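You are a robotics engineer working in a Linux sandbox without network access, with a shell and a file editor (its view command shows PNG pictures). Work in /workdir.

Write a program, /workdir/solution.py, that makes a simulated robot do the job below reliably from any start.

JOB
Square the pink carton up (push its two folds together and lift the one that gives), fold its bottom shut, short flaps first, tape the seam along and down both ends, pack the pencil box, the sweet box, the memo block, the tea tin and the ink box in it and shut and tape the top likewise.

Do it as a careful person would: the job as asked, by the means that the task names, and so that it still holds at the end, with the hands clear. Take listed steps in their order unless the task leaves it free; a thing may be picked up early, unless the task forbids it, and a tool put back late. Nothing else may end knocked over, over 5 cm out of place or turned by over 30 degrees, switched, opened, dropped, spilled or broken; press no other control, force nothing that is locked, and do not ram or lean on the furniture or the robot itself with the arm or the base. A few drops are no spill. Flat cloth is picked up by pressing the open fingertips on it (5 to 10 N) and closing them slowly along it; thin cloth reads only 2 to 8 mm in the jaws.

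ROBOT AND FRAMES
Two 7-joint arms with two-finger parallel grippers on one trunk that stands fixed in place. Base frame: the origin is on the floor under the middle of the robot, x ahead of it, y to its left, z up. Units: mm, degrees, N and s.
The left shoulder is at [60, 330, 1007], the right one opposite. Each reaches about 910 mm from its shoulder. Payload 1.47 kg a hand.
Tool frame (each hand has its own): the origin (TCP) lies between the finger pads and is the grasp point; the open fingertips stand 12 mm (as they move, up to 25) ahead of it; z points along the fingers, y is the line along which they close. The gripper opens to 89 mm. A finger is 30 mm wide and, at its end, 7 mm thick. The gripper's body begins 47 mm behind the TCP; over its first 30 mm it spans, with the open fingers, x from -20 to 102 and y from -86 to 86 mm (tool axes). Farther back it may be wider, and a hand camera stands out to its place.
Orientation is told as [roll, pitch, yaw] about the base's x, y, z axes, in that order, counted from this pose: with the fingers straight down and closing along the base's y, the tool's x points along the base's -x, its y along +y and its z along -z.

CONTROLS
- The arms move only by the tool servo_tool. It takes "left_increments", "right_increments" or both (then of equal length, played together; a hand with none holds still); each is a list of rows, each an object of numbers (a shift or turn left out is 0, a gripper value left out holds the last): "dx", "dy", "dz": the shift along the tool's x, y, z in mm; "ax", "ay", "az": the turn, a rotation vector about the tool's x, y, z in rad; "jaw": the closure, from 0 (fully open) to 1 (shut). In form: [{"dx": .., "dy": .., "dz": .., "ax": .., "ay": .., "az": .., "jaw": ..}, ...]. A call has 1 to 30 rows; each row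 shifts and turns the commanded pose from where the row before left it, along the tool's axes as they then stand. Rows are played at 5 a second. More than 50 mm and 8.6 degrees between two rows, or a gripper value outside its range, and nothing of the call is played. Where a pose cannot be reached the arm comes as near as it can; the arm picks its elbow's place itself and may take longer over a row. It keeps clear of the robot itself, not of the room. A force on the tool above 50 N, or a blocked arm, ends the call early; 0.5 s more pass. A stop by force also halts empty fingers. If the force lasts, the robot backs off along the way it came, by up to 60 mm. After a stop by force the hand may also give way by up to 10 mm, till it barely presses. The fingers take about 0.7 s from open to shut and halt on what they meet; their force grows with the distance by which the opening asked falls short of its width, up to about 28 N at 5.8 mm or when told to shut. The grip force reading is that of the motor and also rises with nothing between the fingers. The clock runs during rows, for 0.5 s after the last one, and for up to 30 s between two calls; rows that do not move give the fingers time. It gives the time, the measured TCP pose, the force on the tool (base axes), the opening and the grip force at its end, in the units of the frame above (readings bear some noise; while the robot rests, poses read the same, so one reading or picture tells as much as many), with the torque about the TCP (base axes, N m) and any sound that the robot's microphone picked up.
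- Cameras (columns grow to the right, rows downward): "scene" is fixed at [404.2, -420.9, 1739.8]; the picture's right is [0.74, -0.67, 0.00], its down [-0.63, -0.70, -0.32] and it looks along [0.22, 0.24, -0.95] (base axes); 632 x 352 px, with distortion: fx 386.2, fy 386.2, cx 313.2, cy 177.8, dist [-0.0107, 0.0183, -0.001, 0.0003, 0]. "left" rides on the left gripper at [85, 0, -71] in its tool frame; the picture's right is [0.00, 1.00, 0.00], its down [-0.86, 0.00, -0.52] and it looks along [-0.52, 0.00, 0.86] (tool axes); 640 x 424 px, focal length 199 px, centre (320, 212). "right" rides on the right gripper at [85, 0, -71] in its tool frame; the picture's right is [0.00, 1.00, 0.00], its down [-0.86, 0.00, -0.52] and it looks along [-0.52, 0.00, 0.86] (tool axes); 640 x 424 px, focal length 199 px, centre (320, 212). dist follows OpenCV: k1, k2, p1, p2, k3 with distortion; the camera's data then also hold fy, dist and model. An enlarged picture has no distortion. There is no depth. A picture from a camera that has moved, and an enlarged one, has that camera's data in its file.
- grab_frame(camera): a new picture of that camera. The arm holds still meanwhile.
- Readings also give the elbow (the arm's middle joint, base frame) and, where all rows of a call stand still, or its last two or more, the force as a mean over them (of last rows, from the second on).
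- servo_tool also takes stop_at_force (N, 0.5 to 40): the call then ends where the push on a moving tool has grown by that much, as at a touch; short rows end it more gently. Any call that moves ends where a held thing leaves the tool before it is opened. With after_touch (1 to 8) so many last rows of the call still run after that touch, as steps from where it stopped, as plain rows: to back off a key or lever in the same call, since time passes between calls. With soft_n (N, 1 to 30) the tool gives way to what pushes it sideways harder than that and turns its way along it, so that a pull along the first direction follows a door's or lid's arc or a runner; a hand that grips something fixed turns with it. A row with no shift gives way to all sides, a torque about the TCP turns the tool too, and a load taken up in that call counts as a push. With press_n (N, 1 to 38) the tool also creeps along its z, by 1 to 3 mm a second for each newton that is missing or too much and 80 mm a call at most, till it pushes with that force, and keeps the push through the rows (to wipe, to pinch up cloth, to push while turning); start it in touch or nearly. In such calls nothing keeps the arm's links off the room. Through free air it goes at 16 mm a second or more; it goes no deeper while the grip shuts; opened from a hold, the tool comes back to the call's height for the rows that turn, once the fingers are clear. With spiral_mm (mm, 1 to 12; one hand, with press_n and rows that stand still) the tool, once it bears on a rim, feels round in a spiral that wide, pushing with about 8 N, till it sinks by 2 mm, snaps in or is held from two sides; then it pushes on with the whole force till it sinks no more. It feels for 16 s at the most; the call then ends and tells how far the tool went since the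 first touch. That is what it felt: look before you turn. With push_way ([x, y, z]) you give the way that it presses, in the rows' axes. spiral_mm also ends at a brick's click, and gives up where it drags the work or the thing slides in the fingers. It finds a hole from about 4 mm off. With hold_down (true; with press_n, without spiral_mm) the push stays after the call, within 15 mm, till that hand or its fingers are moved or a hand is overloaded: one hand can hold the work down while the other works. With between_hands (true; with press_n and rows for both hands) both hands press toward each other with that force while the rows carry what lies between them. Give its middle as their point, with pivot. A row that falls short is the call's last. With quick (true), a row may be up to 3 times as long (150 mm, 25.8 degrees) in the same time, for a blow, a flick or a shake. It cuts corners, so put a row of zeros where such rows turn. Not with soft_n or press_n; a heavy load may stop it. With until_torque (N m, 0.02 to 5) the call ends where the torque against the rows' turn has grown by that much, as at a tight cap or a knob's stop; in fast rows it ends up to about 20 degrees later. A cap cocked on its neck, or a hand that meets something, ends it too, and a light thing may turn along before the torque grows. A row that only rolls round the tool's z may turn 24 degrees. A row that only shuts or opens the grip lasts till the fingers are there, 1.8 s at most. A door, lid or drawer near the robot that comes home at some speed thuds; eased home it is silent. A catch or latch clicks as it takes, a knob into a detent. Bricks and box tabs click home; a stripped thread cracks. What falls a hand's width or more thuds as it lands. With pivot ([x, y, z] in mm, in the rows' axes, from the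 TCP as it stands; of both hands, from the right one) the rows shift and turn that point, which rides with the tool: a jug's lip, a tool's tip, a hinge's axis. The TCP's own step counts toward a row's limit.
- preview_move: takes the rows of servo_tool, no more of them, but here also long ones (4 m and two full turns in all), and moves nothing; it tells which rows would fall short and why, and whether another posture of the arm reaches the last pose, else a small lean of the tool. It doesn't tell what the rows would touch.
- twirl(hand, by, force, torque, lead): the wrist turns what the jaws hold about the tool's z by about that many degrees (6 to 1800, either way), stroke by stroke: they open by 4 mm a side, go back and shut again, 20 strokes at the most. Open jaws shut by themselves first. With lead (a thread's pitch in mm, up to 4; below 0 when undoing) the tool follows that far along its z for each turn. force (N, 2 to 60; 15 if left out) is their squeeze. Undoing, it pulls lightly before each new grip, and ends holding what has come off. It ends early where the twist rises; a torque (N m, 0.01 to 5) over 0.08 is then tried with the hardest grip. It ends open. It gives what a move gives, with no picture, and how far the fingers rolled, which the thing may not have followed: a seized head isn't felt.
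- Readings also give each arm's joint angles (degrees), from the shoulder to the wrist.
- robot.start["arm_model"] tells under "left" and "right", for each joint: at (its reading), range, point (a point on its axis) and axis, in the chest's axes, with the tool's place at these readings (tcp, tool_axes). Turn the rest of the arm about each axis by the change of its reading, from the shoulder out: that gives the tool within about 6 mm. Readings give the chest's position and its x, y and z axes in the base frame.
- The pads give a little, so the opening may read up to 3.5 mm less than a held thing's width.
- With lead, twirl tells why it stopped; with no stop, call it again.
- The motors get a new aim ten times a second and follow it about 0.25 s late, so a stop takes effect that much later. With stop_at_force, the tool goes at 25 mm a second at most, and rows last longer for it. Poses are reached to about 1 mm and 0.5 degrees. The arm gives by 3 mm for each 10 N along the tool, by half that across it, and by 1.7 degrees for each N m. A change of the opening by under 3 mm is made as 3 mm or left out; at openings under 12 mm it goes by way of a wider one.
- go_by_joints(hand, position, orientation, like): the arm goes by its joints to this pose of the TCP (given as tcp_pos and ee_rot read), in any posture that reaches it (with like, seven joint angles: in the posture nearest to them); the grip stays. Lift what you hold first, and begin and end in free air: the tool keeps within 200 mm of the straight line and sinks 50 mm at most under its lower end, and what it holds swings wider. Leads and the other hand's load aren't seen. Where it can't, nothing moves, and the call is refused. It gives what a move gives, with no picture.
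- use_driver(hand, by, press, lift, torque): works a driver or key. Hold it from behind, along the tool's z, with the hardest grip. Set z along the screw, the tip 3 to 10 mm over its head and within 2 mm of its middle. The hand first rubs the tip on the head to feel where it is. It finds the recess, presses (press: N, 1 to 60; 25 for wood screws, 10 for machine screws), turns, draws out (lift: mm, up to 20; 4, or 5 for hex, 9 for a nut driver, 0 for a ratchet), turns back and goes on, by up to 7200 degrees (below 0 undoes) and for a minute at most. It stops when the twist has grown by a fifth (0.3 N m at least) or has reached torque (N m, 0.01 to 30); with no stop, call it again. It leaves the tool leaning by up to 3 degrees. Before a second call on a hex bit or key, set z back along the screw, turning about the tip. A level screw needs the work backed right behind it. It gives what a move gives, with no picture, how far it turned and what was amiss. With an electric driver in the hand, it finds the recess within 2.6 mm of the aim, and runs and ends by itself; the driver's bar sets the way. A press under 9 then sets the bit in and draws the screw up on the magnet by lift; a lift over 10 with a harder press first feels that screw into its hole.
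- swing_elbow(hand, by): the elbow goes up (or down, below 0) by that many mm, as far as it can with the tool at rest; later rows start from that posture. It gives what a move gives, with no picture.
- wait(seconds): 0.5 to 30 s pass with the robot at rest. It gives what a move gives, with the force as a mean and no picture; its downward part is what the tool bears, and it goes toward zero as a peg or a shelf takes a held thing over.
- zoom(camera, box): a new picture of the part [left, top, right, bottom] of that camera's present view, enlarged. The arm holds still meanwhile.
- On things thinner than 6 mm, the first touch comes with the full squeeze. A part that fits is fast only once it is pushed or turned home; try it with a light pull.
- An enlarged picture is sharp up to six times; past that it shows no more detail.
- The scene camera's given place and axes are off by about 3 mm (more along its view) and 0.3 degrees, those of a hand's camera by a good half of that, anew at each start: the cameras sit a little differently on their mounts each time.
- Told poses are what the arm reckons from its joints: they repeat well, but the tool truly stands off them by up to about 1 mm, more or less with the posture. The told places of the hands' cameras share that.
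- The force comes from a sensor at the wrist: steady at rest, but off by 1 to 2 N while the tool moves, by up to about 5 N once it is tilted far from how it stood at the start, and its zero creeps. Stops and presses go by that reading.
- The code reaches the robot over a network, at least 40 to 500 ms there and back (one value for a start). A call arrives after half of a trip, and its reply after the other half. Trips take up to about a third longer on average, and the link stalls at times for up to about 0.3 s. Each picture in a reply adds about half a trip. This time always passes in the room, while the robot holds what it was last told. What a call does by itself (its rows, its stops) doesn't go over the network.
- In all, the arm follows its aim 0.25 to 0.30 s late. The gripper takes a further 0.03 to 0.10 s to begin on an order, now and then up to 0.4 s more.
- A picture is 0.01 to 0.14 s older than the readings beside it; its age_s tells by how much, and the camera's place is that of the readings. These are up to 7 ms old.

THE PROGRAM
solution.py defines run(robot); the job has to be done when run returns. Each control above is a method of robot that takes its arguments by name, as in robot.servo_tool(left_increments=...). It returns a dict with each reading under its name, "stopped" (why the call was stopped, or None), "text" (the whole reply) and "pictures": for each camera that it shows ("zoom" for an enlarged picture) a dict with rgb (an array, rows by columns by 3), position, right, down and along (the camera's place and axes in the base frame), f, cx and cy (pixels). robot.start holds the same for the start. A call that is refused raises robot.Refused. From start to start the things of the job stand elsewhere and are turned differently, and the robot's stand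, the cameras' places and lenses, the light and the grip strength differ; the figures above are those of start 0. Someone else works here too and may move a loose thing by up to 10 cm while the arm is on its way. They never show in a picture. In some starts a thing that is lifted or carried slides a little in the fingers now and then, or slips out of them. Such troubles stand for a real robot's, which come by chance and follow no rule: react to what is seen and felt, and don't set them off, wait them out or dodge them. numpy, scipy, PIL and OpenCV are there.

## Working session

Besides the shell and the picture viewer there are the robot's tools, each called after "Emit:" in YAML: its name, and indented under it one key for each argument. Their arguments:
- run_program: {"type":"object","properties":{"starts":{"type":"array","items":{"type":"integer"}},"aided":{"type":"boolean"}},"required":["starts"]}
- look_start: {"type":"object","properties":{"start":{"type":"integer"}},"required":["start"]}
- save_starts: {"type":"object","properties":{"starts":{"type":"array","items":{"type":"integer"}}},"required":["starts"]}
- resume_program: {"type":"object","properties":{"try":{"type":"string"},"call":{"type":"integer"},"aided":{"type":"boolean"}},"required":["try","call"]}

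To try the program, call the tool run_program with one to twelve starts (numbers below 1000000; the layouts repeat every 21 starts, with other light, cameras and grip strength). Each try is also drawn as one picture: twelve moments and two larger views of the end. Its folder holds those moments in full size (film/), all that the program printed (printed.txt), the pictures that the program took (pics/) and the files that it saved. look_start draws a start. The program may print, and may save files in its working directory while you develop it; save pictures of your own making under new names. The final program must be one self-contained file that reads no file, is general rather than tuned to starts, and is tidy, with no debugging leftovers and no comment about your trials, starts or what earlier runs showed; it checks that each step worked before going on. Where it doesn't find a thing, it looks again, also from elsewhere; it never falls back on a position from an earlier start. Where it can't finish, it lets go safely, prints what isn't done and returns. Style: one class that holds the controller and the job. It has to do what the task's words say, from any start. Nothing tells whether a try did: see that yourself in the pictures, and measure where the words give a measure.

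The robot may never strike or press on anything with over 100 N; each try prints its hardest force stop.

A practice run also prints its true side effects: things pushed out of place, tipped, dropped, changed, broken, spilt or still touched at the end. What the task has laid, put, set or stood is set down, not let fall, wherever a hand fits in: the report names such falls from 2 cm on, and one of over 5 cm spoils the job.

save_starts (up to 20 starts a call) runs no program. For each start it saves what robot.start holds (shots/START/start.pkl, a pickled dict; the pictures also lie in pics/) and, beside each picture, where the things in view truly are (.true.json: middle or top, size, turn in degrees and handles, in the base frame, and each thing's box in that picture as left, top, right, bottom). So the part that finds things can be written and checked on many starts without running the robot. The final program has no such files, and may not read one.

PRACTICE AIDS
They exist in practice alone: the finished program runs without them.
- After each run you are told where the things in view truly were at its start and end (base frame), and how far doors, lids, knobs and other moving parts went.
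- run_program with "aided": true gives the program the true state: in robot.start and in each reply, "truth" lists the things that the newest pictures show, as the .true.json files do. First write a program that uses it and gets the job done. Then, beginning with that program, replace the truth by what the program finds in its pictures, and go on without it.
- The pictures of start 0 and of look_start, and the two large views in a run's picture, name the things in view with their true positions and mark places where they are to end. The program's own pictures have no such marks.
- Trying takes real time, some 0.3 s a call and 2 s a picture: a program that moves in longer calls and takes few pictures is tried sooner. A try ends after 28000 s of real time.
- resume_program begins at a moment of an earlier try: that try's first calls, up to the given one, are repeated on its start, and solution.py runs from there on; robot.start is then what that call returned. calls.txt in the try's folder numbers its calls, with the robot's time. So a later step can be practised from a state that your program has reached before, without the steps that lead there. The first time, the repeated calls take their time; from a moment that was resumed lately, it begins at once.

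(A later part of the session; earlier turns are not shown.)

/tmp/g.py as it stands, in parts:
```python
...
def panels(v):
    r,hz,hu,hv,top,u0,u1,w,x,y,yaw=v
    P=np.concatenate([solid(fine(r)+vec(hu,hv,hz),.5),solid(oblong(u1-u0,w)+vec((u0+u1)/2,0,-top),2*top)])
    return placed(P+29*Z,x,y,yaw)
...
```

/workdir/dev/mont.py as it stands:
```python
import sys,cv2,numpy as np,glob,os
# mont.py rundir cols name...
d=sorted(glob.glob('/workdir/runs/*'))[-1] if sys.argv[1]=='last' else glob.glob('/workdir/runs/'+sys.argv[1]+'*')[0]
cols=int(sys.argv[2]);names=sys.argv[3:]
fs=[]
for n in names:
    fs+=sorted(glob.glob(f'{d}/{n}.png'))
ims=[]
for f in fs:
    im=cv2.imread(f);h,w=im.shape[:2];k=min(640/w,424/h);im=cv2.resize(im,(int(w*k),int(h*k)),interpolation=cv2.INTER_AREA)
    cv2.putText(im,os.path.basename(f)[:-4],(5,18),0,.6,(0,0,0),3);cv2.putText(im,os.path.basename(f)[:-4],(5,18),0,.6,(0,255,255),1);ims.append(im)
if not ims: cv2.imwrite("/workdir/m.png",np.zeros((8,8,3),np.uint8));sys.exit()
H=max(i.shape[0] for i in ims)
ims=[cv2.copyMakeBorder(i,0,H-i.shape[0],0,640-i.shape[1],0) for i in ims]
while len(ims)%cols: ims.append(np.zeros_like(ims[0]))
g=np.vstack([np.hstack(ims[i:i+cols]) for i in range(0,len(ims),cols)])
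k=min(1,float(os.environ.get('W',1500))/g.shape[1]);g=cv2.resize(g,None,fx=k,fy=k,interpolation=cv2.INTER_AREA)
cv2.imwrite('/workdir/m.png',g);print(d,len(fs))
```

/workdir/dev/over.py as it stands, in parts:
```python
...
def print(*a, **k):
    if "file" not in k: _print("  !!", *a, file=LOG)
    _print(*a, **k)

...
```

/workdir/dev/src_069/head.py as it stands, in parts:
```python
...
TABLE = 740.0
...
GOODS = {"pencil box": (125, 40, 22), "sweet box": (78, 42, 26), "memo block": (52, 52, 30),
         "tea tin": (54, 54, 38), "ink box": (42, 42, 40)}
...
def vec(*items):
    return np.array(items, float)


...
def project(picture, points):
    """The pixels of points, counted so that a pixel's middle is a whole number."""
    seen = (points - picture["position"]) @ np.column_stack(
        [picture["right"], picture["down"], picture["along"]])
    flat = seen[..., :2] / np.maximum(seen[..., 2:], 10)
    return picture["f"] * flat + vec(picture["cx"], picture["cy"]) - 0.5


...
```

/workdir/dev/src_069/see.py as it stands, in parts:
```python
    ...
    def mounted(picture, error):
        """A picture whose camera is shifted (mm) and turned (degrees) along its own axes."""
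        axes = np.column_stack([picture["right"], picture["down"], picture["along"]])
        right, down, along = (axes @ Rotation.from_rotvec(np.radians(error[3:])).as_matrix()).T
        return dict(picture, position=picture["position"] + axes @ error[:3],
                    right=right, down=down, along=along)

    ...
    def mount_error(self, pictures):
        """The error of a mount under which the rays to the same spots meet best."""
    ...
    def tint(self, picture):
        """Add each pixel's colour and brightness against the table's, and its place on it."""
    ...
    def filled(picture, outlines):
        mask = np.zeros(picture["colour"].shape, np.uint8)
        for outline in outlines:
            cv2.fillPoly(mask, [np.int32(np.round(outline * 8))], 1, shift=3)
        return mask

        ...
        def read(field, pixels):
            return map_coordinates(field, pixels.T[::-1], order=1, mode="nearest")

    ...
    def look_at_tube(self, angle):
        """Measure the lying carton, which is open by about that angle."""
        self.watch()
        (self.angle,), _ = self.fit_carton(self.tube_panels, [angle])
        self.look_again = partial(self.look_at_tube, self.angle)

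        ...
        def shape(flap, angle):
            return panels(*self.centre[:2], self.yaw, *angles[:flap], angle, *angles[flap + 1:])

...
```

```bash
cd /workdir; ls runs/069_start1003/pics/*.png | sed 's/.*\///' | tr '\n' ' '; sed -n 1,330p src/see.py
```

```text
000_left.png 000_right.png 000_scene.png 004_zoom.png 008_zoom.png 009_zoom.png 013_zoom.png 014_zoom.png 018_zoom.png 019_zoom.png 023_zoom.png 024_zoom.png 025_zoom.png 026_zoom.png 031_zoom.png 032_zoom.png 035_zoom.png 048_zoom.png 060_zoom.png 073_zoom.png 091_zoom.png 094_zoom.png 106_zoom.png 114_zoom.png 123_zoom.png 125_zoom.png 126_zoom.png 127_zoom.png 130_zoom.png 143_zoom.png 144_zoom.png 145_zoom.png 147_zoom.png 148_zoom.png 149_zoom.png 162_zoom.png 163_zoom.png 164_zoom.png 165_zoom.png 166_zoom.png 167_zoom.png 173_zoom.png 188_zoom.png 189_zoom.png 190_zoom.png 191_zoom.png 192_zoom.png 193_zoom.png 206_zoom.png 207_zoom.png 208_zoom.png 209_zoom.png 210_zoom.png 211_zoom.png 224_zoom.png 225_zoom.png 226_zoom.png 227_zoom.png 228_zoom.png 229_zoom.png 242_zoom.png 243_zoom.png 244_zoom.png 245_zoom.png 246_zoom.png 248_zoom.png 260_zoom.png 261_zoom.png 262_zoom.png 264_zoom.png 265_zoom.png 266_zoom.png 278_zoom.png 279_zoom.png 281_zoom.png 282_zoom.png 283_zoom.png 284_zoom.png 296_zoom.png 297_zoom.png 299_zoom.png 300_zoom.png 301_zoom.png 302_zoom.png     # ------------------------------------------------------------------ seeing

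    def view(self, camera, points, margin=40):
        """An enlarged picture of the part of a camera's view in which these points lie."""
        lens = dict(self.robot.start["pictures"][camera])
        if camera in SIDE:
            (was, before), (position, axes) = self.start_pose[camera], self.pose(camera)
            turn = axes @ before.T
            lens.update({key: turn @ lens[key] for key in ("right", "down", "along")},
                        position=position + turn @ (lens["position"] - was))
        around = np.reshape(points, (-1, 1, 3)) + oblong(2 * margin, 2 * margin)
        pixels = project(lens, around.reshape(-1, 3))
        size = vec(*lens["rgb"].shape[1::-1])
        low = np.clip(pixels.min(axis=0), 0, size - 60)
        high = np.clip(pixels.max(axis=0), low + 50, size - 1)
        box = [int(value) for value in (*low, *high)]
        picture = self.robot.zoom(camera=camera, box=box)["pictures"]["zoom"]
        return self.tint(self.mounted(picture, self.mount[camera]))

    @staticmethod
    def mounted(picture, error):
        """A picture whose camera is shifted (mm) and turned (degrees) along its own axes."""
        axes = np.column_stack([picture["right"], picture["down"], picture["along"]])
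        right, down, along = (axes @ Rotation.from_rotvec(np.radians(error[3:])).as_matrix()).T
        return dict(picture, position=picture["position"] + axes @ error[:3],
                    right=right, down=down, along=along)

    def calibrate(self):
        """Find how the hand cameras sit on their mounts, from views of the room in four poses."""
        self.go_to_rest()
        self.mount["scene"] = np.zeros(6)
        scene = self.view("scene", GOODS_AREA)
        pictures = {hand: [] for hand in SIDE}
        for x, y, z, yaw, lean in ((440, 330, 330, -45, 45), (520, 220, 260, 5, 40),
                                   (440, 190, 340, 25, 60), (500, 300, 250, -25, 22)):
            poses = {hand: (vec(x, side * y, TABLE + z),
                            leaning(heading(side * yaw), lean, heading(side * yaw)), OPEN)
                     for hand, side in SIDE.items()}
            self.move(**poses, step=45)
            self.wait(0.6)
            for hand in SIDE:
                pictures[hand].append(self.robot.zoom(camera=hand, box=[80, 0, 560, 300])["pictures"]["zoom"])
        for hand in SIDE:
            self.mount[hand] = self.mount_error(pictures[hand])
        self.find_table_edge()
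        # The scene camera is shifted till it sees the goods where the left camera does.
        near, offsets = self.view("left", GOODS_AREA), []
        for name in GOODS:
            if self.find_good(scene, name):
                seen = self.goods[name][0]
                if self.find_good(near, name) and np.linalg.norm(self.goods[name][0] - seen) < 25:
                    offsets.append(self.goods[name][0] - seen)
        if offsets:
            self.mount["scene"][:3] = [np.median(offsets, axis=0) @ scene[axis]
                                       for axis in ("right", "down", "along")]
        self.goods.clear()
        self.go_to_rest()

    def mount_error(self, pictures):
        """The error of a mount under which the rays to the same spots meet best."""
        sift = cv2.SIFT_create(contrastThreshold=0.015, enable_precise_upscale=True)
        spots = [sift.detectAndCompute(cv2.cvtColor(picture["rgb"], cv2.COLOR_RGB2GRAY), None)
                 for picture in pictures]
        pairs = []
        for i, j in combinations(range(len(pictures)), 2):
            matches = cv2.BFMatcher().knnMatch(spots[i][1], spots[j][1], k=2)
            pixels = np.array([(spots[i][0][best.queryIdx].pt, spots[j][0][best.trainIdx].pt)
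                               for best, second in matches if best.distance < 0.8 * second.distance])
            if len(pixels):
                pairs.append((i, j, pixels[np.linalg.norm(pixels[:, 0] - pixels[:, 1], axis=1) > 5]))

        def skews(error):
            views = [self.mounted(picture, error) for picture in pictures]
            angles = []
            for i, j, pixels in pairs:
                base = views[j]["position"] - views[i]["position"]
                one, two = rays(views[i], pixels[:, 0]), rays(views[j], pixels[:, 1])
                spread = np.hypot(*(np.linalg.norm(np.cross(base, ray), axis=1) for ray in (one, two)))
                angles.append(np.degrees(np.cross(one, two) @ base / spread))
            return np.concatenate(angles)

        error, usual = np.zeros(6), vec(2, 2, 3, 0.25, 0.25, 0.25)
        if pairs:
            for limit in (1.0, 0.3):
                sound = np.abs(skews(error)) < limit
                error = least_squares(lambda error: np.r_[skews(error)[sound] / (limit / 3), error / usual],
                                      error, loss="soft_l1").x
        return error

    def tint(self, picture):
        """Add each pixel's colour and brightness against the table's, and its place on it."""
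        smooth = cv2.GaussianBlur(picture["rgb"].astype(np.float32), (0, 0), 1.0)
        light = np.log(smooth + 8)
        glare = smooth[..., 0] > np.percentile(smooth[..., 0], 99.7) - 6
        colour = light[..., 0] - light[..., 1] + 1j * (light[..., 2] - light[..., 1])
        rows, columns = np.indices(colour.shape)
        floor = on_plane(picture, np.stack([columns, rows], axis=-1), TABLE)
        bare = ((np.abs(floor[..., 0] - 700) < 195) & (floor[..., 1] > -650)
                & (floor[..., 1] < min(self.table_edge - 10, 480))
                & (colour.real + colour.imag < 0.2) & (colour.imag - colour.real < 0.35)
                & (light[..., 1] > 4.4))
        bare = next(part for part in (bare & ~glare, bare, bare | True) if part.sum() > 1000)
        table = np.median(colour.real[bare]) + 1j * np.median(colour.imag[bare])
        return dict(picture, colour=colour - table, floor=floor, glare=glare,
                    light=light[..., 1] - np.median(light[..., 1][bare]))

    @staticmethod
    def scale(picture, point):
        """Millimetres to a pixel at a point."""
        return max((point - picture["position"]) @ picture["along"], 30) / picture["f"]

    @staticmethod
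    def coloured(picture, name):
        colour = picture["colour"]
        red, blue = colour.real, colour.imag
        if name == "carton":
            # Sun and shade trade red for blue, so their sum tells pink best.
            mask = ((red + blue > np.where(picture["glare"], 0.11, 0.21))
                    & (blue > 0.2 * red - 0.03) & (blue < 0.3) & (red < 0.62))
        elif name == "sweet box":
            # White is only a little bluer than the table next to it, and so are some shadows.
            bare = np.float32((np.abs(colour) < 0.12) & (blue < 0.04))
            reach = (int(0.2 * picture["f"]),) * 2
            table = cv2.blur(blue * bare, reach) / (cv2.blur(bare, reach) + 0.02)
            least = 0.056 - 0.08 * np.minimum(picture["light"], 0)
            mask = (blue - table > least) & (np.abs(colour) < 0.25) & (picture["light"] > -0.7)
        else:
            direction, tolerance, least, most = COLOURS[name]
            mask = ((np.abs(wrap(np.angle(colour, deg=True) - direction)) < tolerance)
                    & (np.abs(colour) > least) & (np.abs(colour) < most))
            # Whatever has more red than the camera can take looks greener than it is.
            mask &= (picture["rgb"][..., 0] < 248) | (name != "memo block")
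        return mask.astype(np.uint8)

    @staticmethod
    def blobs(mask, speck, gap):
        """The outlines in a mask, largest first, less specks and gaps of so many pixels."""
        for action, size in ((cv2.MORPH_OPEN, speck), (cv2.MORPH_CLOSE, gap)):
            disc = cv2.getStructuringElement(cv2.MORPH_ELLIPSE, (int(size / 2) * 2 + 1,) * 2)
            mask = cv2.morphologyEx(mask, action, disc)
        outlines = cv2.findContours(mask, cv2.RETR_EXTERNAL, cv2.CHAIN_APPROX_NONE)[0]
        return sorted(outlines, key=cv2.contourArea, reverse=True)

    @staticmethod
    def filled(picture, outlines):
        mask = np.zeros(picture["colour"].shape, np.uint8)
        for outline in outlines:
            cv2.fillPoly(mask, [np.int32(np.round(outline * 8))], 1, shift=3)
        return mask

    @staticmethod
    def distances(mask):
        """Each pixel's distance from the mask's border, below zero inside."""
        outside, inside = (cv2.distanceTransform(part, cv2.DIST_L2, 5) for part in (1 - mask, mask))
        return np.clip(np.where(mask, 0.5 - inside, outside - 0.5), -300, 300)

    def fit(self, sights, panels, guess, slack):
        """Fit a shape's values so that the outline of its panels runs along the masks' borders.

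        A sight is (picture, mask, weight).  Also gives the share of the outline that agrees.
        """
        shares = np.linspace(0.06, 0.94, 8)[:, None, None, None]

        def edges(values):
            corners = panels(values)
            return (corners + shares * (np.roll(corners, 1, axis=1) - corners)).reshape(-1, 3)

        def read(field, pixels):
            return map_coordinates(field, pixels.T[::-1], order=1, mode="nearest")

        values = guess = np.array(guess, float)
        middle = edges(values).mean(axis=0)
        fields = [self.distances(mask) * self.scale(picture, middle) for picture, mask, _ in sights]
        weights = [weight for *_, weight in sights]
        for tolerance in (15, 5, 2):
            rims = []
            for picture, mask, _ in sights:
                drawn = self.distances(self.filled(picture, project(picture, panels(values))))
                pixels = project(picture, edges(values))
                rims.append((read(drawn, pixels) > -1.3) & (pixels > 2).all(axis=1)
                            & (pixels < vec(*mask.shape[::-1]) - 3).all(axis=1))

            def gaps(values):
                points = edges(values)
                return [read(field, project(sight[0], points[rim]))
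                        for sight, field, rim in zip(sights, fields, rims)]

            def misses(values):
                return np.concatenate([weight * gap for weight, gap in zip(weights, gaps(values))]
                                      + [(values - guess) / slack])

            values = least_squares(misses, values, loss="cauchy", f_scale=tolerance,
                                   ftol=1e-3, max_nfev=25).x
        agree = np.concatenate([np.abs(gap) * weight < 3 for weight, gap in zip(weights, gaps(values))])
        return values, agree.mean() if agree.size > 12 else 0.0

    def find_table_edge(self):
        """The first sharp step in colour, going left over the table, that runs all along it."""
        xs, ys = np.arange(520, 860, 4.0), np.arange(180, 640, 2.0)
        grid = np.stack(np.broadcast_arrays(xs[:, None], ys, TABLE), axis=-1)
        for camera in ("left", "scene"):
            picture = self.view(camera, grid[::20, ::20], 10)
            pixels = project(picture, grid).astype(np.float32)
            rgb = cv2.remap(np.log(picture["rgb"].astype(np.float32) + 8), pixels[..., 0],
                            pixels[..., 1], cv2.INTER_LINEAR, borderMode=cv2.BORDER_REPLICATE)
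            step = np.percentile(np.abs(rgb[:, 4:] - rgb[:, :-4]).sum(axis=2), 35, axis=0)
            found = np.flatnonzero(step > 0.25)
            if found.size:
                self.table_edge = ys[2 + found[0] + np.argmax(step[found[0]:found[0] + 6])]
                return
        raise RuntimeError("the table's left edge was not seen")

    def good_panels(self, name, size):
        round_ = name == "tea tin" and size[0] == size[1]
        return solid(circle(size[0] / 2) if round_ else oblong(*size[:2]), size[2])

    def good_outlines(self, picture, name):
        """The convex outlines in a picture that have a good's colour and about its size."""
        mask = self.coloured(picture, name)
        if name == "sweet box":
            # White also shows on the labels of the others.
            others = [outline for other in GOODS if other != name
                      for outline in self.good_outlines(picture, other)]
            mask &= self.distances(self.filled(picture, others)) > 2
        rows, columns = mask.shape
        pixel = self.scale(picture, picture["floor"][rows // 2, columns // 2])
        length, width, _ = GOODS[name]
        detail = np.abs(picture["light"] - cv2.GaussianBlur(picture["light"], (0, 0), 2.5))
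        patches = []
        for outline in self.blobs(mask, (3 if name == "sweet box" else 2) / pixel, 5 / pixel)[:25]:
            hull = cv2.convexHull(outline)[:, 0]
            points = on_plane(picture, hull, TABLE + 15)
            middle = (points.min(axis=0) + points.max(axis=0)) / 2
            if 470 < middle[0] < 1000 and -500 < middle[1] < self.table_edge + 15:
                patches.append((cv2.contourArea(np.float32(points[:, :2])), middle, hull))
        patches.sort(key=lambda patch: -patch[0])
        outlines = []
        while patches:
            # A label may cut the colour into pieces.
            area, middle, _ = patches[0]
            near = [patch[0] >= 0.1 * area and np.linalg.norm(patch[1] - middle) < 0.8 * length
                    for patch in patches]
            hull = cv2.convexHull(np.vstack([patch[2] for patch in compress(patches, near)]))[:, 0]
            patches = [patch for patch, taken in zip(patches, near) if not taken]
            area = cv2.contourArea(np.float32(on_plane(picture, hull, TABLE + 15)[:, :2]))
            whole = (hull > 0).all() and (hull < (columns - 1, rows - 1)).all()
            if whole and 0.45 < area / (length * width) < 4.5:
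                # A bleached patch without print is only sunlight on the table.
                depth = self.distances(self.filled(picture, [hull]))
                core = depth < 0.4 * depth.min()
                if np.median(picture["rgb"][core, 0]) < 248 or np.percentile(detail[core], 90) > 0.02:
                    outlines.append(hull)
        return outlines

    def find_good(self, picture, name, rough=False):
        """Fit a good, lying on its base or on its side, in a picture; True if it is there.

        A `rough` picture only overrules what is known if the good has clearly moved.
        """
        length, width, height = GOODS[name]
        best = 0.6, None, None
        for outline in self.good_outlines(picture, name)[:4]:
            if self.on_carton(picture, outline):
                continue
            sights = [(picture, self.filled(picture, [outline]), 1.0)]
            (x, y), sides, yaw = cv2.minAreaRect(
                np.float32(on_plane(picture, outline, TABLE + height / 2)[:, :2]))
            yaw += 90 * (sides[0] < sides[1])
            turns = (0, 30, 60) if length == width and name != "tea tin" else (0,)
            # An unlikely place or side has to fit all the better.
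            astray = 0.3 * (np.linalg.norm(self.goods[name][0] - (x, y, TABLE)) > 140
                            if name in self.goods else x > 915)
            options = [((length, width, height), turn, astray) for turn in turns]
            options += [((length, height, width), turn, astray + 0.15 + 0.1 * rough) for turn in (0, 90)]
            for size, turn, doubt in options:
                if best[0] > 1 - doubt:
                    break
                panels = self.good_panels(name, size)
                values, agree = self.fit(sights, lambda values: placed(panels, *values),
                                         (x, y, yaw + turn), 100)
                if agree - doubt > best[0]:
                    best = agree - doubt, values, size
        _, values, size = best
        if size is None:
            return False
        centre = vec(*values[:2], TABLE)
        if not (rough and name in self.goods and np.linalg.norm(centre - self.goods[name][0]) < 12):
            self.goods[name], self.size[name] = (centre, values[2]), size
        return True

    def box_tops(self, picture, size):
        """Where a picture shows four straight edges round a patterned top of this size.

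        Gives (score, place on the table, yaw) for each such spot.
        """
        middle = on_plane(picture, vec(*picture["light"].shape[::-1]) / 2, TABLE + size[2])
        cell = max(1.0, self.scale(picture, middle))
        span = cell * np.arange(-150, 151)
        light = cv2.GaussianBlur(np.log(picture["rgb"].astype(np.float32) + 25), (0, 0), 0.7)

        def blur(field, down, across):
            return cv2.GaussianBlur(field, (0, 0), sigmaX=across / cell, sigmaY=down / cell)

        for yaw in range(0, 90, 3):
            grid = middle + span[:, None, None] * heading(yaw) + span[:, None] * heading(yaw + 90)
            plan = cv2.remap(light, np.float32(project(picture, grid)), None, cv2.INTER_LINEAR,
                             borderMode=cv2.BORDER_REPLICATE)
            # The difference of two blurs keeps sharp edges and drops the soft ones of shadows.
            bands = [np.subtract(*(blur(plan, *np.roll((width * cell, 4.5), axis)) for width in (1, 2.5)))
                     for axis in (0, 1)]
            edges = [np.linalg.norm(np.gradient(bands[axis], axis=axis), axis=2) for axis in (0, 1)]
            busy = blur(sum(edges), 8, 8)
            edges = [edge / (edge + 0.005 + busy / 4) for edge in edges]
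            for turn, sides in ((0, size[:2]), (90, size[1::-1])):
                counts = np.round(vec(*sides) / cell).astype(int)
                runs = [np.roll(uniform_filter1d(edges[axis], counts[1 - axis], 1 - axis), shift, axis)
                        for axis in (0, 1) for shift in counts[axis] // 2 - np.array([0, counts[axis]])]
                score = (0.7 * np.mean(runs, axis=0) + 0.3 * np.min(runs, axis=0)) * busy / (busy + 0.01)
                peaks = (score > 0.4) & (score == cv2.dilate(score, np.ones((15, 15))))
                yield from ((value, point - size[2] * Z, yaw + turn)
                            for value, point in zip(score[peaks], grid[peaks]))

    def examine(self, pictures, name, least=0.55):
        """Find a good in close views; a pale box by its edges first, as light may take its colour."""
        known = self.goods.get(name, (np.inf,))[0]
        best = least, None, None
        for picture, size in product(pictures, {GOODS[name], self.size[name]} if name in PALE_GOODS else ()):
            for score, centre, yaw in self.box_tops(picture, size):
                score += 0.1 * (np.linalg.norm(centre - known) < 25)
                if (score > best[0] and 490 < centre[0] < 950 and centre[1] < self.table_edge
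```

```bash
cd /workdir; sed -n 330,644p src/see.py
```

```text
                if (score > best[0] and 490 < centre[0] < 950 and centre[1] < self.table_edge
                        and self.gap(centre[None], name) > 8):
                    best = score, (centre, yaw), size
        if best[1] is None:
            return any(self.find_good(picture, name) for picture in pictures)
        self.goods[name], self.size[name] = best[1:]
        return True

    def sight_good(self, name, camera="left"):
        return self.examine([self.view(camera, self.goods[name][0], 130)], name)

    def look_down(self, point, height=300):
        """The left camera's picture of the table round a point."""
        way = unit((point - self.shoulder("left")) * (1, 1, 0))
        pose = point + height * Z - 130 * way, leaning(way, 35, way)
        self.prepare("left", [pose])
        self.move(left=pose + (OPEN,), step=45)
        return self.view("left", point, 260)

    def survey_goods(self):
        """Find the goods that are not packed yet, from above and, if need be, from close by."""
        self.go_to_rest()
        picture = self.view("scene", GOODS_AREA)
        missing = [name for name in GOODS
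                   if name not in self.packed and not self.find_good(picture, name, rough=True)]
        for name in GOODS:
            # With a part of its colour gone, a good looks as narrow as one that lies on its side.
            if name not in self.packed + missing and self.size[name] != GOODS[name]:
                self.sight_good(name, "scene")
        spots = [self.goods[name][0] for name in missing if name in self.goods]
        for spot in spots + [vec(x, y, TABLE) for x, y in ((660, 140), (640, 330), (690, -40))]:
            if missing:
                picture = self.look_down(np.minimum(spot, (720, np.inf, np.inf)))
                missing = [name for name in missing if not self.find_good(picture, name)]
        for name in missing:
            if self.fell_into_carton(name):
                self.packed.append(name)
                continue
            self.go_to_rest()
            tiles = [self.view("scene", vec(x, y, TABLE), 130)
                     for x in (580, 710, 840) for y in np.arange(self.table_edge - 80, -100, -130)]
            self.require(self.examine(tiles, name, 0.47), f"the {name} was not found")

    def fell_into_carton(self, name):
        """Whether a good that was last known to be over the carton is seen in it."""
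        if self.is_flat() or np.linalg.norm(self.goods[name][0] - self.centre) > 170:
            return False
        picture = self.look_down(self.centre, 340)
        return any(self.on_carton(picture, outline) for outline in self.good_outlines(picture, name))

    def is_flat(self):
        return self.angle < 18

    def on_carton(self, picture, outline):
        """Whether an outline lies within that of the opened carton."""
        column, row = outline.mean(axis=0).astype(int)
        return not self.is_flat() and self.filled(picture, project(picture, self.shape))[row, column]

    @staticmethod
    def tube_panels(x, y, yaw, angle):
        """The carton lying on its front wall, whose middle is at x, y, and open by an angle."""
        rise = vec(150 * cos(angle), 0, 150 * sin(angle) + 3)
        left, right = vec(LEFT_FOLD, 0, 1.5), vec(105, 0, 1.5)
        panels = []
        for start, end in ((left, right), (right, right + rise - 3 * X),
                           (right + rise - 3 * X, left + rise), (left + rise, left)):
            for inset, half in ((0, LONG_HINGE), (3, LONG_HINGE + FLAP)):
                near, far = start + inset * unit(end - start), end - inset * unit(end - start)
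                panels.append([near - half * Y, far - half * Y, far + half * Y, near + half * Y])
        return placed(np.array(panels), x, y, yaw)

    @staticmethod
    def box_panels(level, x, y, yaw, *angles):
        """The standing carton; the angles are those of its upper flaps, in turn from the far one."""
        walls = oblong(2 * HALF_LONG + 2, 2 * HALF_WIDE + 2) + (level - LONG_HINGE) * Z
        panels = list(solid(walls, LONG_HINGE + SHORT_HINGE))
        for turn, angle in zip(range(0, 360, 90), angles):
            out, across = heading(turn), heading(turn + 90)
            half, span, hinge = ((HALF_WIDE, 102, LONG_HINGE) if turn % 180
                                 else (HALF_LONG, 72, SHORT_HINGE))
            root = half * out + (level + hinge) * Z
            foot = half * out + max(level - hinge - FLAP, 2) * Z
            for tip in (root + FLAP * (Z * cos(angle) - out * sin(angle)), foot):
                panels.append([root - span * across, root + span * across,
                               tip + span * across, tip - span * across])
        return placed(np.array(panels), x, y, yaw)

    def pink_sight(self, camera, panels, margin, weight=1.0):
        """A camera's sight of the pink patches that belong to a carton expected as `panels`."""
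        picture = self.view(camera, panels, margin)
        pixel = self.scale(picture, panels.mean(axis=(0, 1)))
        expected = self.filled(picture, project(picture, panels))
        red, blue = picture["colour"].real, picture["colour"].imag
        # Sun bleaches the carton nearly white, and the vivid goods' patterns blur to pink.
        bleached = picture["glare"] & (blue > 0.08) & (red + blue > 0.04)
        vivid = np.uint8((red > 0.62) | (blue > 0.3))
        mask = self.coloured(picture, "carton") & (expected | (self.distances(vivid) * pixel > 7))
        picture["sure"] = (mask > 0) | ~bleached
        mask |= bleached & (self.distances(expected) * pixel < 14)
        outlines = self.blobs(mask, 3 / pixel, 7 / pixel)
        outlines = [outline for outline in outlines
                    if (self.filled(picture, [outline]) & expected).sum() * pixel ** 2 > 1500]
        return picture, self.filled(picture, outlines), weight

    def watch(self, way=Y):
        """Hold both hands high beside the carton, their cameras toward it."""
        poses = {}
        centre = np.clip(self.centre, vec(520, -130, TABLE), vec(660, 60, TABLE))
        for hand, side in SIDE.items():
            out = side * way
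            position = np.minimum(centre + 250 * out + 370 * Z, vec(610, np.inf, np.inf))
            poses[hand] = position, leaning(-out, 38, out), OPEN
            self.prepare(hand, [poses[hand][:2]])
        self.move(**poses, step=45)
        for hand in SIDE:
            self.settle(hand)

    def fit_carton(self, panels, angles=(), slack=60):
        """Measure the carton's place and yaw with all three cameras; gives its angles and the sights."""
        guess = vec(*self.centre[:2], self.yaw, *angles)
        for margin in (70, 140):
            picture, mask, _ = scene = self.pink_sight("scene", panels(*guess), margin, 0.2)
            if mask.any():
                expected = self.filled(picture, project(picture, panels(*guess)))
                height = panels(*guess)[..., 2].mean()
                seen, was = (on_plane(picture, np.argwhere(part).mean(axis=0)[::-1], height)
                             for part in (mask, expected))
                if np.linalg.norm(seen - was) > 25:
                    guess[:2] += (seen - was)[:2]
            sights = [scene] + [self.pink_sight(hand, panels(*guess), margin) for hand in SIDE]
            for turn in (0, 25, -25):
                start = guess + turn * (np.arange(len(guess)) == 2)
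                values, agree = self.fit(sights, lambda values: panels(*values), start, slack)
                if agree > 0.6:
                    self.centre, self.yaw = vec(*values[:2], TABLE), values[2]
                    self.shape = panels(*values)
                    return values[3:], sights
        raise RuntimeError("the carton is not seen as it should be")

    def still_there(self):
        """Whether nothing of the carton shows outside of where it was last seen."""
        picture, mask, _ = self.pink_sight("scene", self.shape, 110)
        pixel = self.scale(picture, self.shape.mean(axis=(0, 1)))
        outside = self.distances(self.filled(picture, project(picture, self.shape))) * pixel > 15
        return (mask & outside & ~picture["glare"]).sum() * pixel ** 2 < 1500

    def find_flat(self):
        """Find the middle of the flat carton's front wall, and its yaw."""
        area = vec(680, -150, TABLE) + oblong(460, 900)
        for camera in ("scene", "right", "left"):
            if camera == "right":
                self.watch()
            picture = self.view(camera, area)
            for outline in self.blobs(self.coloured(picture, "carton"), 3, 5)[:3]:
                points = on_plane(picture, outline[:, 0], TABLE + 6)
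                (x, y), sides, yaw = cv2.minAreaRect(np.float32(points[:, :2]))
                if abs(max(sides) - 357) < 35 and abs(min(sides) - 250) < 35:
                    self.yaw = wrap(yaw + 90 * (sides[0] > sides[1]), 180) - 90
                    self.centre = vec(x, y, TABLE) - heading(self.yaw) * (LEFT_FOLD + RIGHT_FOLD) / 2
                    return
        raise RuntimeError("the flat carton was not found")

    def look_at_tube(self, angle):
        """Measure the lying carton, which is open by about that angle."""
        self.watch()
        (self.angle,), _ = self.fit_carton(self.tube_panels, [angle])
        self.look_again = partial(self.look_at_tube, self.angle)

    def look_at_end(self):
        """Measure the carton that stands on one end, its open top toward the robot."""
        panels = solid(oblong(2 * LONG_HINGE + FLAP, 2 * HALF_WIDE + 2) - FLAP / 2 * X, 2 * HALF_LONG + 2)
        self.watch()
        self.fit_carton(partial(placed, panels))
        self.look_again = self.look_at_end

    def look_at_box(self, level, short, long):
        """Measure the standing carton, whose upper flaps should be at these angles.

        Gives the angles that suit the pictures best, in turn from the far flap.
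        """
        self.watch(self.sides())
        panels, expected = partial(self.box_panels, level), (short, long) * 2
        angles, sights = self.fit_carton(panels, expected, vec(60, 60, 30, 4, 4, 4, 4))
        angles = wrap(angles)

        def shape(flap, angle):
            return panels(*self.centre[:2], self.yaw, *angles[:flap], angle, *angles[flap + 1:])

        def misfit(flap, angle):
            return 10 * abs(angle - expected[flap]) + sum(
                (self.filled(picture, project(picture, shape(flap, angle))) != mask)[picture["sure"]].sum()
                * weight * self.scale(picture, self.centre + level * Z) ** 2
                for picture, mask, weight in sights)

        for flap in (1, 3, 0, 2):
            angles[flap] = min([angles[flap], *range(-70, 91, 8)], key=partial(misfit, flap))
        self.shape = shape(0, angles[0])
        self.flaps, self.look_again = angles, partial(self.look_at_box, level, short, long)
        return angles

    def gun_parts(self, picture):
        """The blue patches that may be the gun's hub, with its side, and its handle, with its yaw."""
        hubs, handles = [], []
        for outline in self.blobs(self.coloured(picture, "tape gun"), 3, 5)[:8]:
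            points = on_plane(picture, outline[:, 0], TABLE + GUN_HEIGHT + 20)
            (x, y), sides, yaw = cv2.minAreaRect(np.float32(points[:, :2]))
            if 35 < max(sides) < 95 and not 30 < min(sides) < 55:
                hubs.append((vec(x, y, TABLE), outline, 1 if min(sides) > 30 else -1))
            elif 12 < min(sides) < 48 and 95 < max(sides) < 160:
                handles.append((vec(x, y, TABLE), outline, yaw + 90 * (sides[0] < sides[1])))
        return hubs, handles

    def gun_seen(self, picture):
        """The lying tape gun, by its two blue parts; or None.

        Gives the middle of its handle, its yaw, and 1 if its roll lies on top, else -1.
        """
        for (hub, round_outline, side), (handle, long_outline, _) in product(*self.gun_parts(picture)):
            if side > 0:
                parts = circle(HUB_RADIUS) + HUB, oblong(126, 17.5) + vec(7, -1, -15)
                reach, askew = 127, 12
            else:
                # The side plate hides most of the hub and a part of the handle.
                parts = circle(HUB_RADIUS)[14:23] + HUB * (1, -1, 1), oblong(108, 17.5) + vec(-2, 1, -23)
                reach, askew = 142, -21
            if abs(np.linalg.norm(hub - handle) - reach) < 20:
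                panels = np.concatenate([solid(parts[0], 0.5), solid(parts[1], 30)]) + GUN_HEIGHT * Z
                sights = [(picture, self.filled(picture, [round_outline, long_outline]), 1.0)]
                values, agree = self.fit(sights, lambda values: placed(panels, *values),
                                         (*handle[:2], bearing(hub - handle) - askew), 100)
                if agree > 0.6:
                    return vec(*values[:2], TABLE), values[2], side
        return None

    def standing_gun(self, pictures):
        """A tape gun that stands on its edge, by its handle, which rises toward the head; or None."""
        handles = [(picture, *handle) for picture in pictures for handle in self.gun_parts(picture)[1]]
        sights = [(picture, self.filled(picture, [outline]), 1.0) for picture, _, outline, _ in handles]
        frame = turned(Y, -21) @ turned(X, -90)
        panels = solid(oblong(126, 17.5) + vec(7, -1, -15), 30) @ frame.T + 32 * Z
        fits = [self.fit(sights, lambda values: placed(panels, *values), (*middle[:2], yaw + turn), 100)
                for _, middle, _, yaw in handles[:2] for turn in (0, 180)]
        values, agree = max(fits, key=lambda fit: fit[1], default=(None, 0))
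        return (vec(*values[:2], TABLE), values[2], 0) if agree > 0.5 else None

    def find_gun(self):
        """Look down on the table's right part, from one place after another.

        Gives the middle of the gun's handle, its yaw, and its side: 0 if it stands on its edge.
        """
        pictures = []
        for x, y in ((560, -560), (560, -330), (540, -720), (640, -450), (560, -100)):
            pose = vec(x, y, TABLE + 300), leaning(X, GUN_SLANT, X)
            self.prepare("right", [pose])
            self.move(right=pose + (OPEN,), step=45)
            for camera in ("right", "scene"):
                pictures.append(self.view(camera, vec(720, y, TABLE) + oblong(520, 640)))
                if found := self.gun_seen(pictures[-1]):
                    return found
        found = self.standing_gun(pictures[::2])
        self.require(found, "the tape gun was not found")
        return found

    def sight_gun(self, middle, yaw):
        found = self.gun_seen(self.view("right", middle + np.outer((-60, 180), heading(yaw)), 140))
        return found[:2] if found and found[2] > 0 else None

    def sight_grip(self):
        """Where the right hand holds the gun: along it, over its middle plane, and the slant."""
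        position, axes = self.pose("right")

        def hub(values):
            point, slant = self.gun_grip(np.eye(3), values[3] * Y, values[:3])
            return position + (solid(circle(HUB_RADIUS) + HUB, 0.5) - point) @ slant @ axes.T

        expected = vec(*self.grip + self.grip_error, 0)
        picture = self.view("right", hub(expected), 70)
        outlines = self.blobs(self.coloured(picture, "tape gun"), 3, 5)[:1]
        for droop in (0, 20, -15):
            values, agree = self.fit([(picture, self.filled(picture, outlines), 3.0)], hub,
                                     expected + droop * vec(0, 0.8, 1, 0), 20)
            if agree > 0.7 and abs(values[3]) < 8:
                return values[:3]
        return None

    def tape_runs(self, picture, start, end, across):
        """Whether a strip of tape lies without a gap between two points of the carton."""
        line = np.linspace(start, end, int(np.linalg.norm(end - start) / 2))
        pixels = project(picture, line[:, None] + np.outer(np.arange(-50, 51), across))
        pixels = pixels.astype(np.float32)
        pink = cv2.remap(self.coloured(picture, "carton"), pixels[..., 0], pixels[..., 1],
                         cv2.INTER_NEAREST, borderValue=1)
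        return bool(((pink == 0).sum(axis=1) > 30).all())

    def is_taped(self, level):
        """Look along the seam and at both ends."""
        if self.look_at_box(level, 90, 90)[1::2].min() < 75:
            return False
        along = heading(self.yaw)
        left = np.cross(Z, along)
        top = self.centre + (level + LONG_HINGE + 1.5) * Z
        far, near = top + (HALF_LONG + 1.5) * along, top - (HALF_LONG + 1.5) * along
        if not self.tape_runs(self.view("left", [far, near], 70), far - 5 * along, near + 5 * along, left):
            return False
        for edge, offset, turn, lean in ((far, vec(90, -110, 45), -15, 0),
                                         (near, vec(-170, -130, 90), -143, 22)):
            outward = heading(self.yaw + turn)
            pose = top + turned(Z, self.yaw) @ offset, leaning(-outward, lean, outward)
            self.prepare("right", [pose])
            self.move(right=pose + (OPEN,), step=40)
            picture = self.view("right", [edge, edge - 60 * Z], 60)
            if not self.tape_runs(picture, edge - 12 * Z, edge - 40 * Z, left):
                return False
        return True
```

```bash
cd /workdir; python3 dev/mont.py 069_start1003 3 'pics/12[567]_zoom' 'pics/14[345789]_zoom' 'pics/18[89]_zoom' 'pics/190_zoom'
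```

```text
/workdir/runs/069_start1003 12
```

View /workdir/m.png

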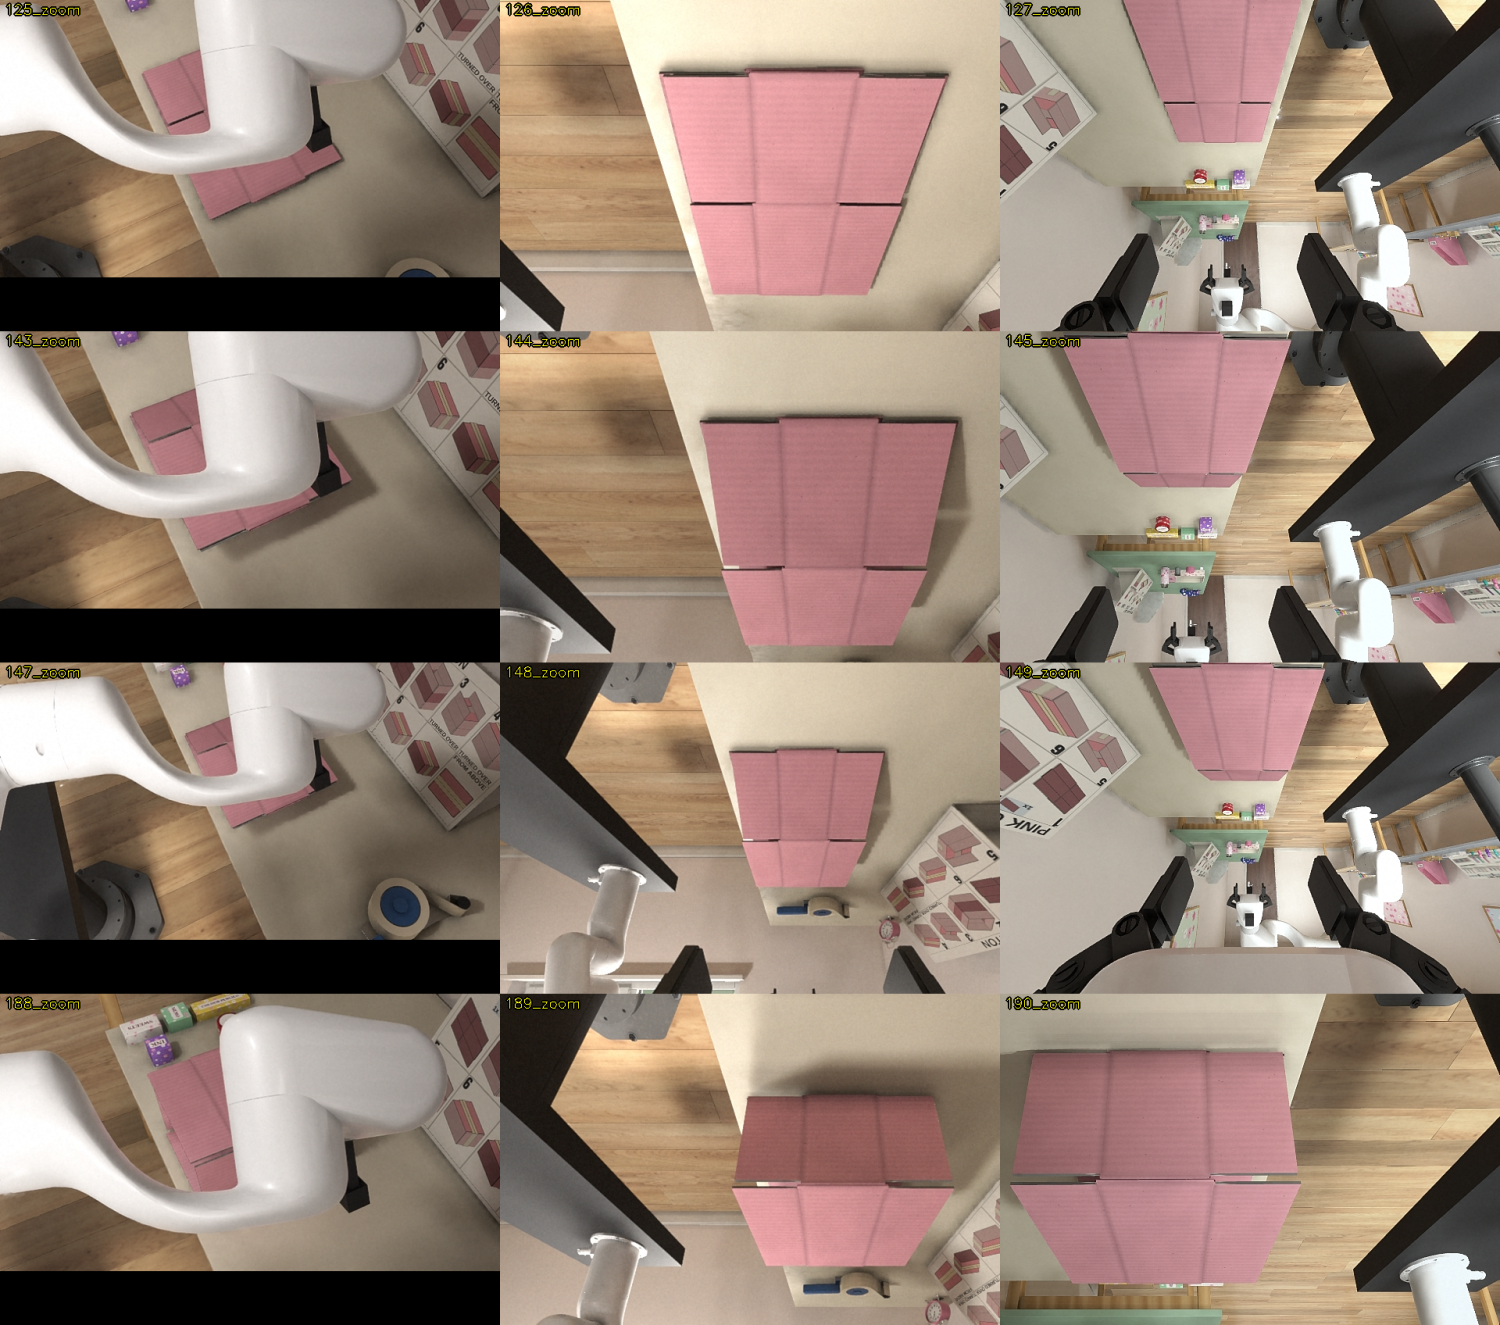

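```bash
cd /workdir; cat dev/off.py | head -40; cat runs/069_start1003/pics/189_zoom.json; cat > dev/rp.py <<'E'
"""Offline replay helpers for runs of the final build."""
import sys, json, cv2, numpy as np, types
src = "".join(open(f"/workdir/src/{n}.py").read() for n in ("head", "ctl", "see", "job"))
M = types.ModuleType("M"); exec(src, M.__dict__); globals().update({k: v for k, v in M.__dict__.items() if not k.startswith("__")})
def load(run, n):
    base = f"/workdir/runs/{run}/pics/{n:03d}_zoom"; d = json.load(open(base + ".json"))
    p = {k: np.array(d[k], float) if isinstance(d[k], list) else d[k] for k in ("position", "right", "down", "along", "f", "cx", "cy")}
    p["rgb"] = cv2.imread(base + ".png")[..., ::-1].copy(); return p
class Replay(CartonPacker):
    def __init__(s, run, edge=400):
        s.run = run; s.table_edge = edge; s.goods, s.size, s.packed = {}, dict(GOODS), []
        import glob
        s.numbers = sorted(int(f.split("/")[-1].split("_")[0]) for f in glob.glob(f"/workdir/runs/{run}/pics/*_zoom.png"))
        cal = s.numbers[1:9]
        s.mount = {"scene": np.zeros(6), "left": s.mount_error([load(run, n) for n in cal[::2]]), "right": s.mount_error([load(run, n) for n in cal[1::2]])}
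        s.queue = []
    def view(s, camera, points, margin=40):
        return s.tint(s.mounted(load(s.run, s.queue.pop(0)), s.mount[camera]))
    def watch(s, way=None): pass
def draw(s, sights, panels, out="/workdir/m.png"):
    ims = []
    for p, mask, _ in sights:
        im = p["rgb"][..., ::-1].copy()
        cv2.drawContours(im, cv2.findContours(mask, cv2.RETR_LIST, cv2.CHAIN_APPROX_NONE)[0], -1, (0, 255, 0), 1)
        cv2.drawContours(im, cv2.findContours(s.filled(p, project(p, panels)), cv2.RETR_LIST, cv2.CHAIN_APPROX_NONE)[0], -1, (255, 0, 0), 1)
        ims.append(cv2.copyMakeBorder(im, 0, 424 - im.shape[0], 0, 640 - im.shape[1], 0))
    cv2.imwrite(out, np.hstack(ims))
E
cat > dev/r1.py <<'E'
from rp import *
s = Replay("069_start1003"); print({k: np.round(v, 2) for k, v in s.mount.items()})
fit = s.fit
def spy(sights, panels, guess, slack):
    v, a = fit(sights, panels, guess, slack); print(np.round(guess), np.round(v, 1), round(a, 2)); s.last = sights, panels(v)
    if not hasattr(s, "first"): s.first = s.last
    return v, a
s.fit = spy
s.centre, s.yaw, s.angle = vec(630, -40, TABLE), -90, 31
s.queue = [188, 189, 190, 191, 192, 193]
try: s.look_at_tube(90)
except Exception as e: print(e)
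draw(s, *s.first)
E
cd dev; python3 r1.py
```

```text
"""Offline access to the program's vision on saved pictures."""
import pickle,glob,cv2,sys,time,json,os,numpy as np
src=''.join(open(f'/workdir/src/{n}.py').read() for n in('head','ctl','see','job'))
exec(compile(src,'sol','exec'))
class Robot:
    Refused=KeyError
    def __init__(s,n=2): s.start=pickle.load(open(f'/workdir/shots/{n}/start.pkl','rb'))
class Off(CartonPacker):
    def __init__(s,n=2): super().__init__(Robot(n)); s.queue=[]
    def load_view(s,path):
        d=pickle.load(open(path[:-4]+'.pkl','rb'));d['pic']=dict(d['cam'],rgb=cv2.imread(path[:-4]+'.png')[...,::-1]);return d
    def view(s,camera,points,margin=40): return s.tint(s.pics[camera])
    def prepare(s,*a): pass
    def move(s,**k): pass
    def watch(s,*a): pass
def undist(c):
    K=np.array([[c['f'],0,c['cx']-.5],[0,c.get('fy',c['f']),c['cy']-.5],[0,0,1]]);N=np.array([[2*c['f'],0,2*c['cx']-.5],[0,2*c['f'],2*c['cy']-.5],[0,0,1]])
    m=cv2.initUndistortRectifyMap(K,np.array(c.get('dist',[0]*5),float),None,N,(1264,704),cv2.CV_32FC1)
    return dict(c,rgb=cv2.remap(c['rgb'],*m,cv2.INTER_CUBIC),f=2*c['f'],cx=2*c['cx'],cy=2*c['cy'])
r0=lambda v:[int(round(x)) for x in v]
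{"position": [608.9, 326.7, 1114.1], "right": [1.0, -0.0005, -0.0012], "down": [0.001, -0.3545, 0.935], "along": [-0.0008, -0.935, -0.3545], "f": 354.3, "cx": 412.4, "cy": 376.9, "age_s": 0.028}{'scene': array([0., 0., 0., 0., 0., 0.]), 'left': array([ 0.43,  0.85, -1.3 ,  0.07, -0.31, -0.12]), 'right': array([ 1.83,  0.47, -0.51,  0.08, -0.07,  0.15])}
[548.  12. -90.  90.] [629.9 -32.3 -90.2  91.8] 0.57
[548.  12. -65.  90.] [629.9 -32.3 -90.2  91.8] 0.55
[ 548.   12. -115.   90.] [629.9 -32.3 -90.3  91.9] 0.57
[548.  12. -90.  90.] [630.2 -32.3 -90.3  91.7] 0.54
[548.  12. -65.  90.] [630.1 -32.4 -90.2  91.8] 0.55
[ 548.   12. -115.   90.] [630.1 -32.3 -90.3  91.8] 0.55
the carton is not seen as it should be
```

View /workdir/m.png

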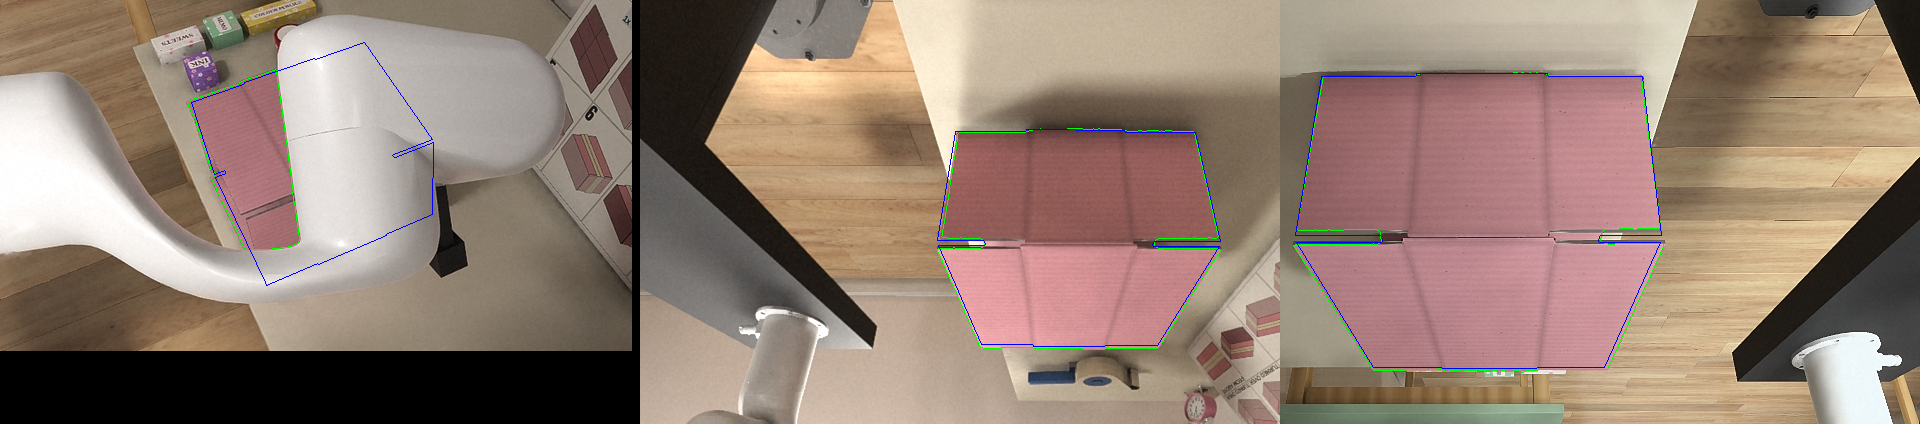

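```bash
cd /workdir; cat dev/vc.py; (time python3 dev/vc.py 12 '06[57]') 2>&1 | tail -25
```

```text
# vc.py [every] [pattern]: refit the standing carton in saved pictures
exec(open('/workdir/dev/off.py').read())
from multiprocessing import Pool
def one(f):
    k=int(os.path.basename(f)[1:4]); fs=[(glob.glob(f'{os.path.dirname(f)}/v{k+i:03d}_look_at_box*.png') or [None])[0] for i in range(3)]
    if None in fs: return None
    o=Off(); D=[o.load_view(g) for g in fs]; x=D[0]; T=D[2]['truth']; a=x['args']
    if 'pink carton' not in T: return None
    o.pics={{'s':'scene','l':'left','r':'right'}[g[-5]]:y['pic'] for g,y in zip(fs,D)}
    o.centre,o.yaw,o.table_edge=x['centre'],x['yaw'],x['edge']; Q=[]; fit=o.fit
    def spy(*b): r=fit(*b); Q.append(r[1]); return r
    o.fit=spy; tag=f[14:].split('_look')[0]
    try: ang=o.look_at_box(a['level'],a['short'],a['long'])
    except RuntimeError: return tag,max(Q),99,99,99,False
    t=T['pink carton']; front=vec(*t['centre'][:2],TABLE); yaw=o.yaw+wrap(t['yaw']-o.yaw,180); n=heading(yaw+90); c=front+HALF_WIDE*n*np.sign(n@(o.centre-front))
    end='bottom' if a['level']>100 else 'top'; tr=[T.get(f'pink carton {w} {end} flap',{}).get('now',np.nan) for w in('left','right','front','back')]
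    fe=np.nan_to_num(np.r_[np.sort(ang[::2])-np.minimum(np.sort(tr[:2]),90),np.sort(ang[1::2])-np.sort(tr[2:])])
    return tag,Q[-1],np.linalg.norm(o.centre-c),o.yaw-yaw,np.abs(fe).max(),o.still_there()
fs=[f for f in sorted(glob.glob(f'/workdir/runs/{sys.argv[2] if len(sys.argv)>2 else "04[1-9]"}*/v*look_at_box_s.png'))][::int(sys.argv[1]) if len(sys.argv)>1 else 1]
with Pool(2) as pool: R=[r for r in pool.map(one,fs) if r]
A=np.array([r[1:] for r in R],float); print(len(R),'q',np.percentile(A[:,0],[0,5,50]).round(2),'pos',np.percentile(A[:,1],[50,95,100]).round(1),'yaw',np.percentile(abs(A[:,2]),[50,95,100]).round(1),'flap',np.percentile(A[:,3],[50,95,100]).round(),'moved',(A[:,4]==0).sum())
print(*[f'{r[0]}:q{r[1]:.2f},{r[2]:.0f}mm,{r[3]:.0f},f{r[4]:.0f}'+',moved'*(not r[5]) for r in R if r[1]<.66 or r[2]>6 or abs(r[3])>4 or r[4]>20 or not r[5]][:30])
32 q [0.7  0.73 0.86] pos [2.4 4.4 5.4] yaw [0.9 2.6 3.5] flap [ 2.  6. 54.] moved 0
067_start64/v097:q0.87,4mm,0,f54

real	0m7.119s
user	0m12.792s
sys	0m0.843s
```

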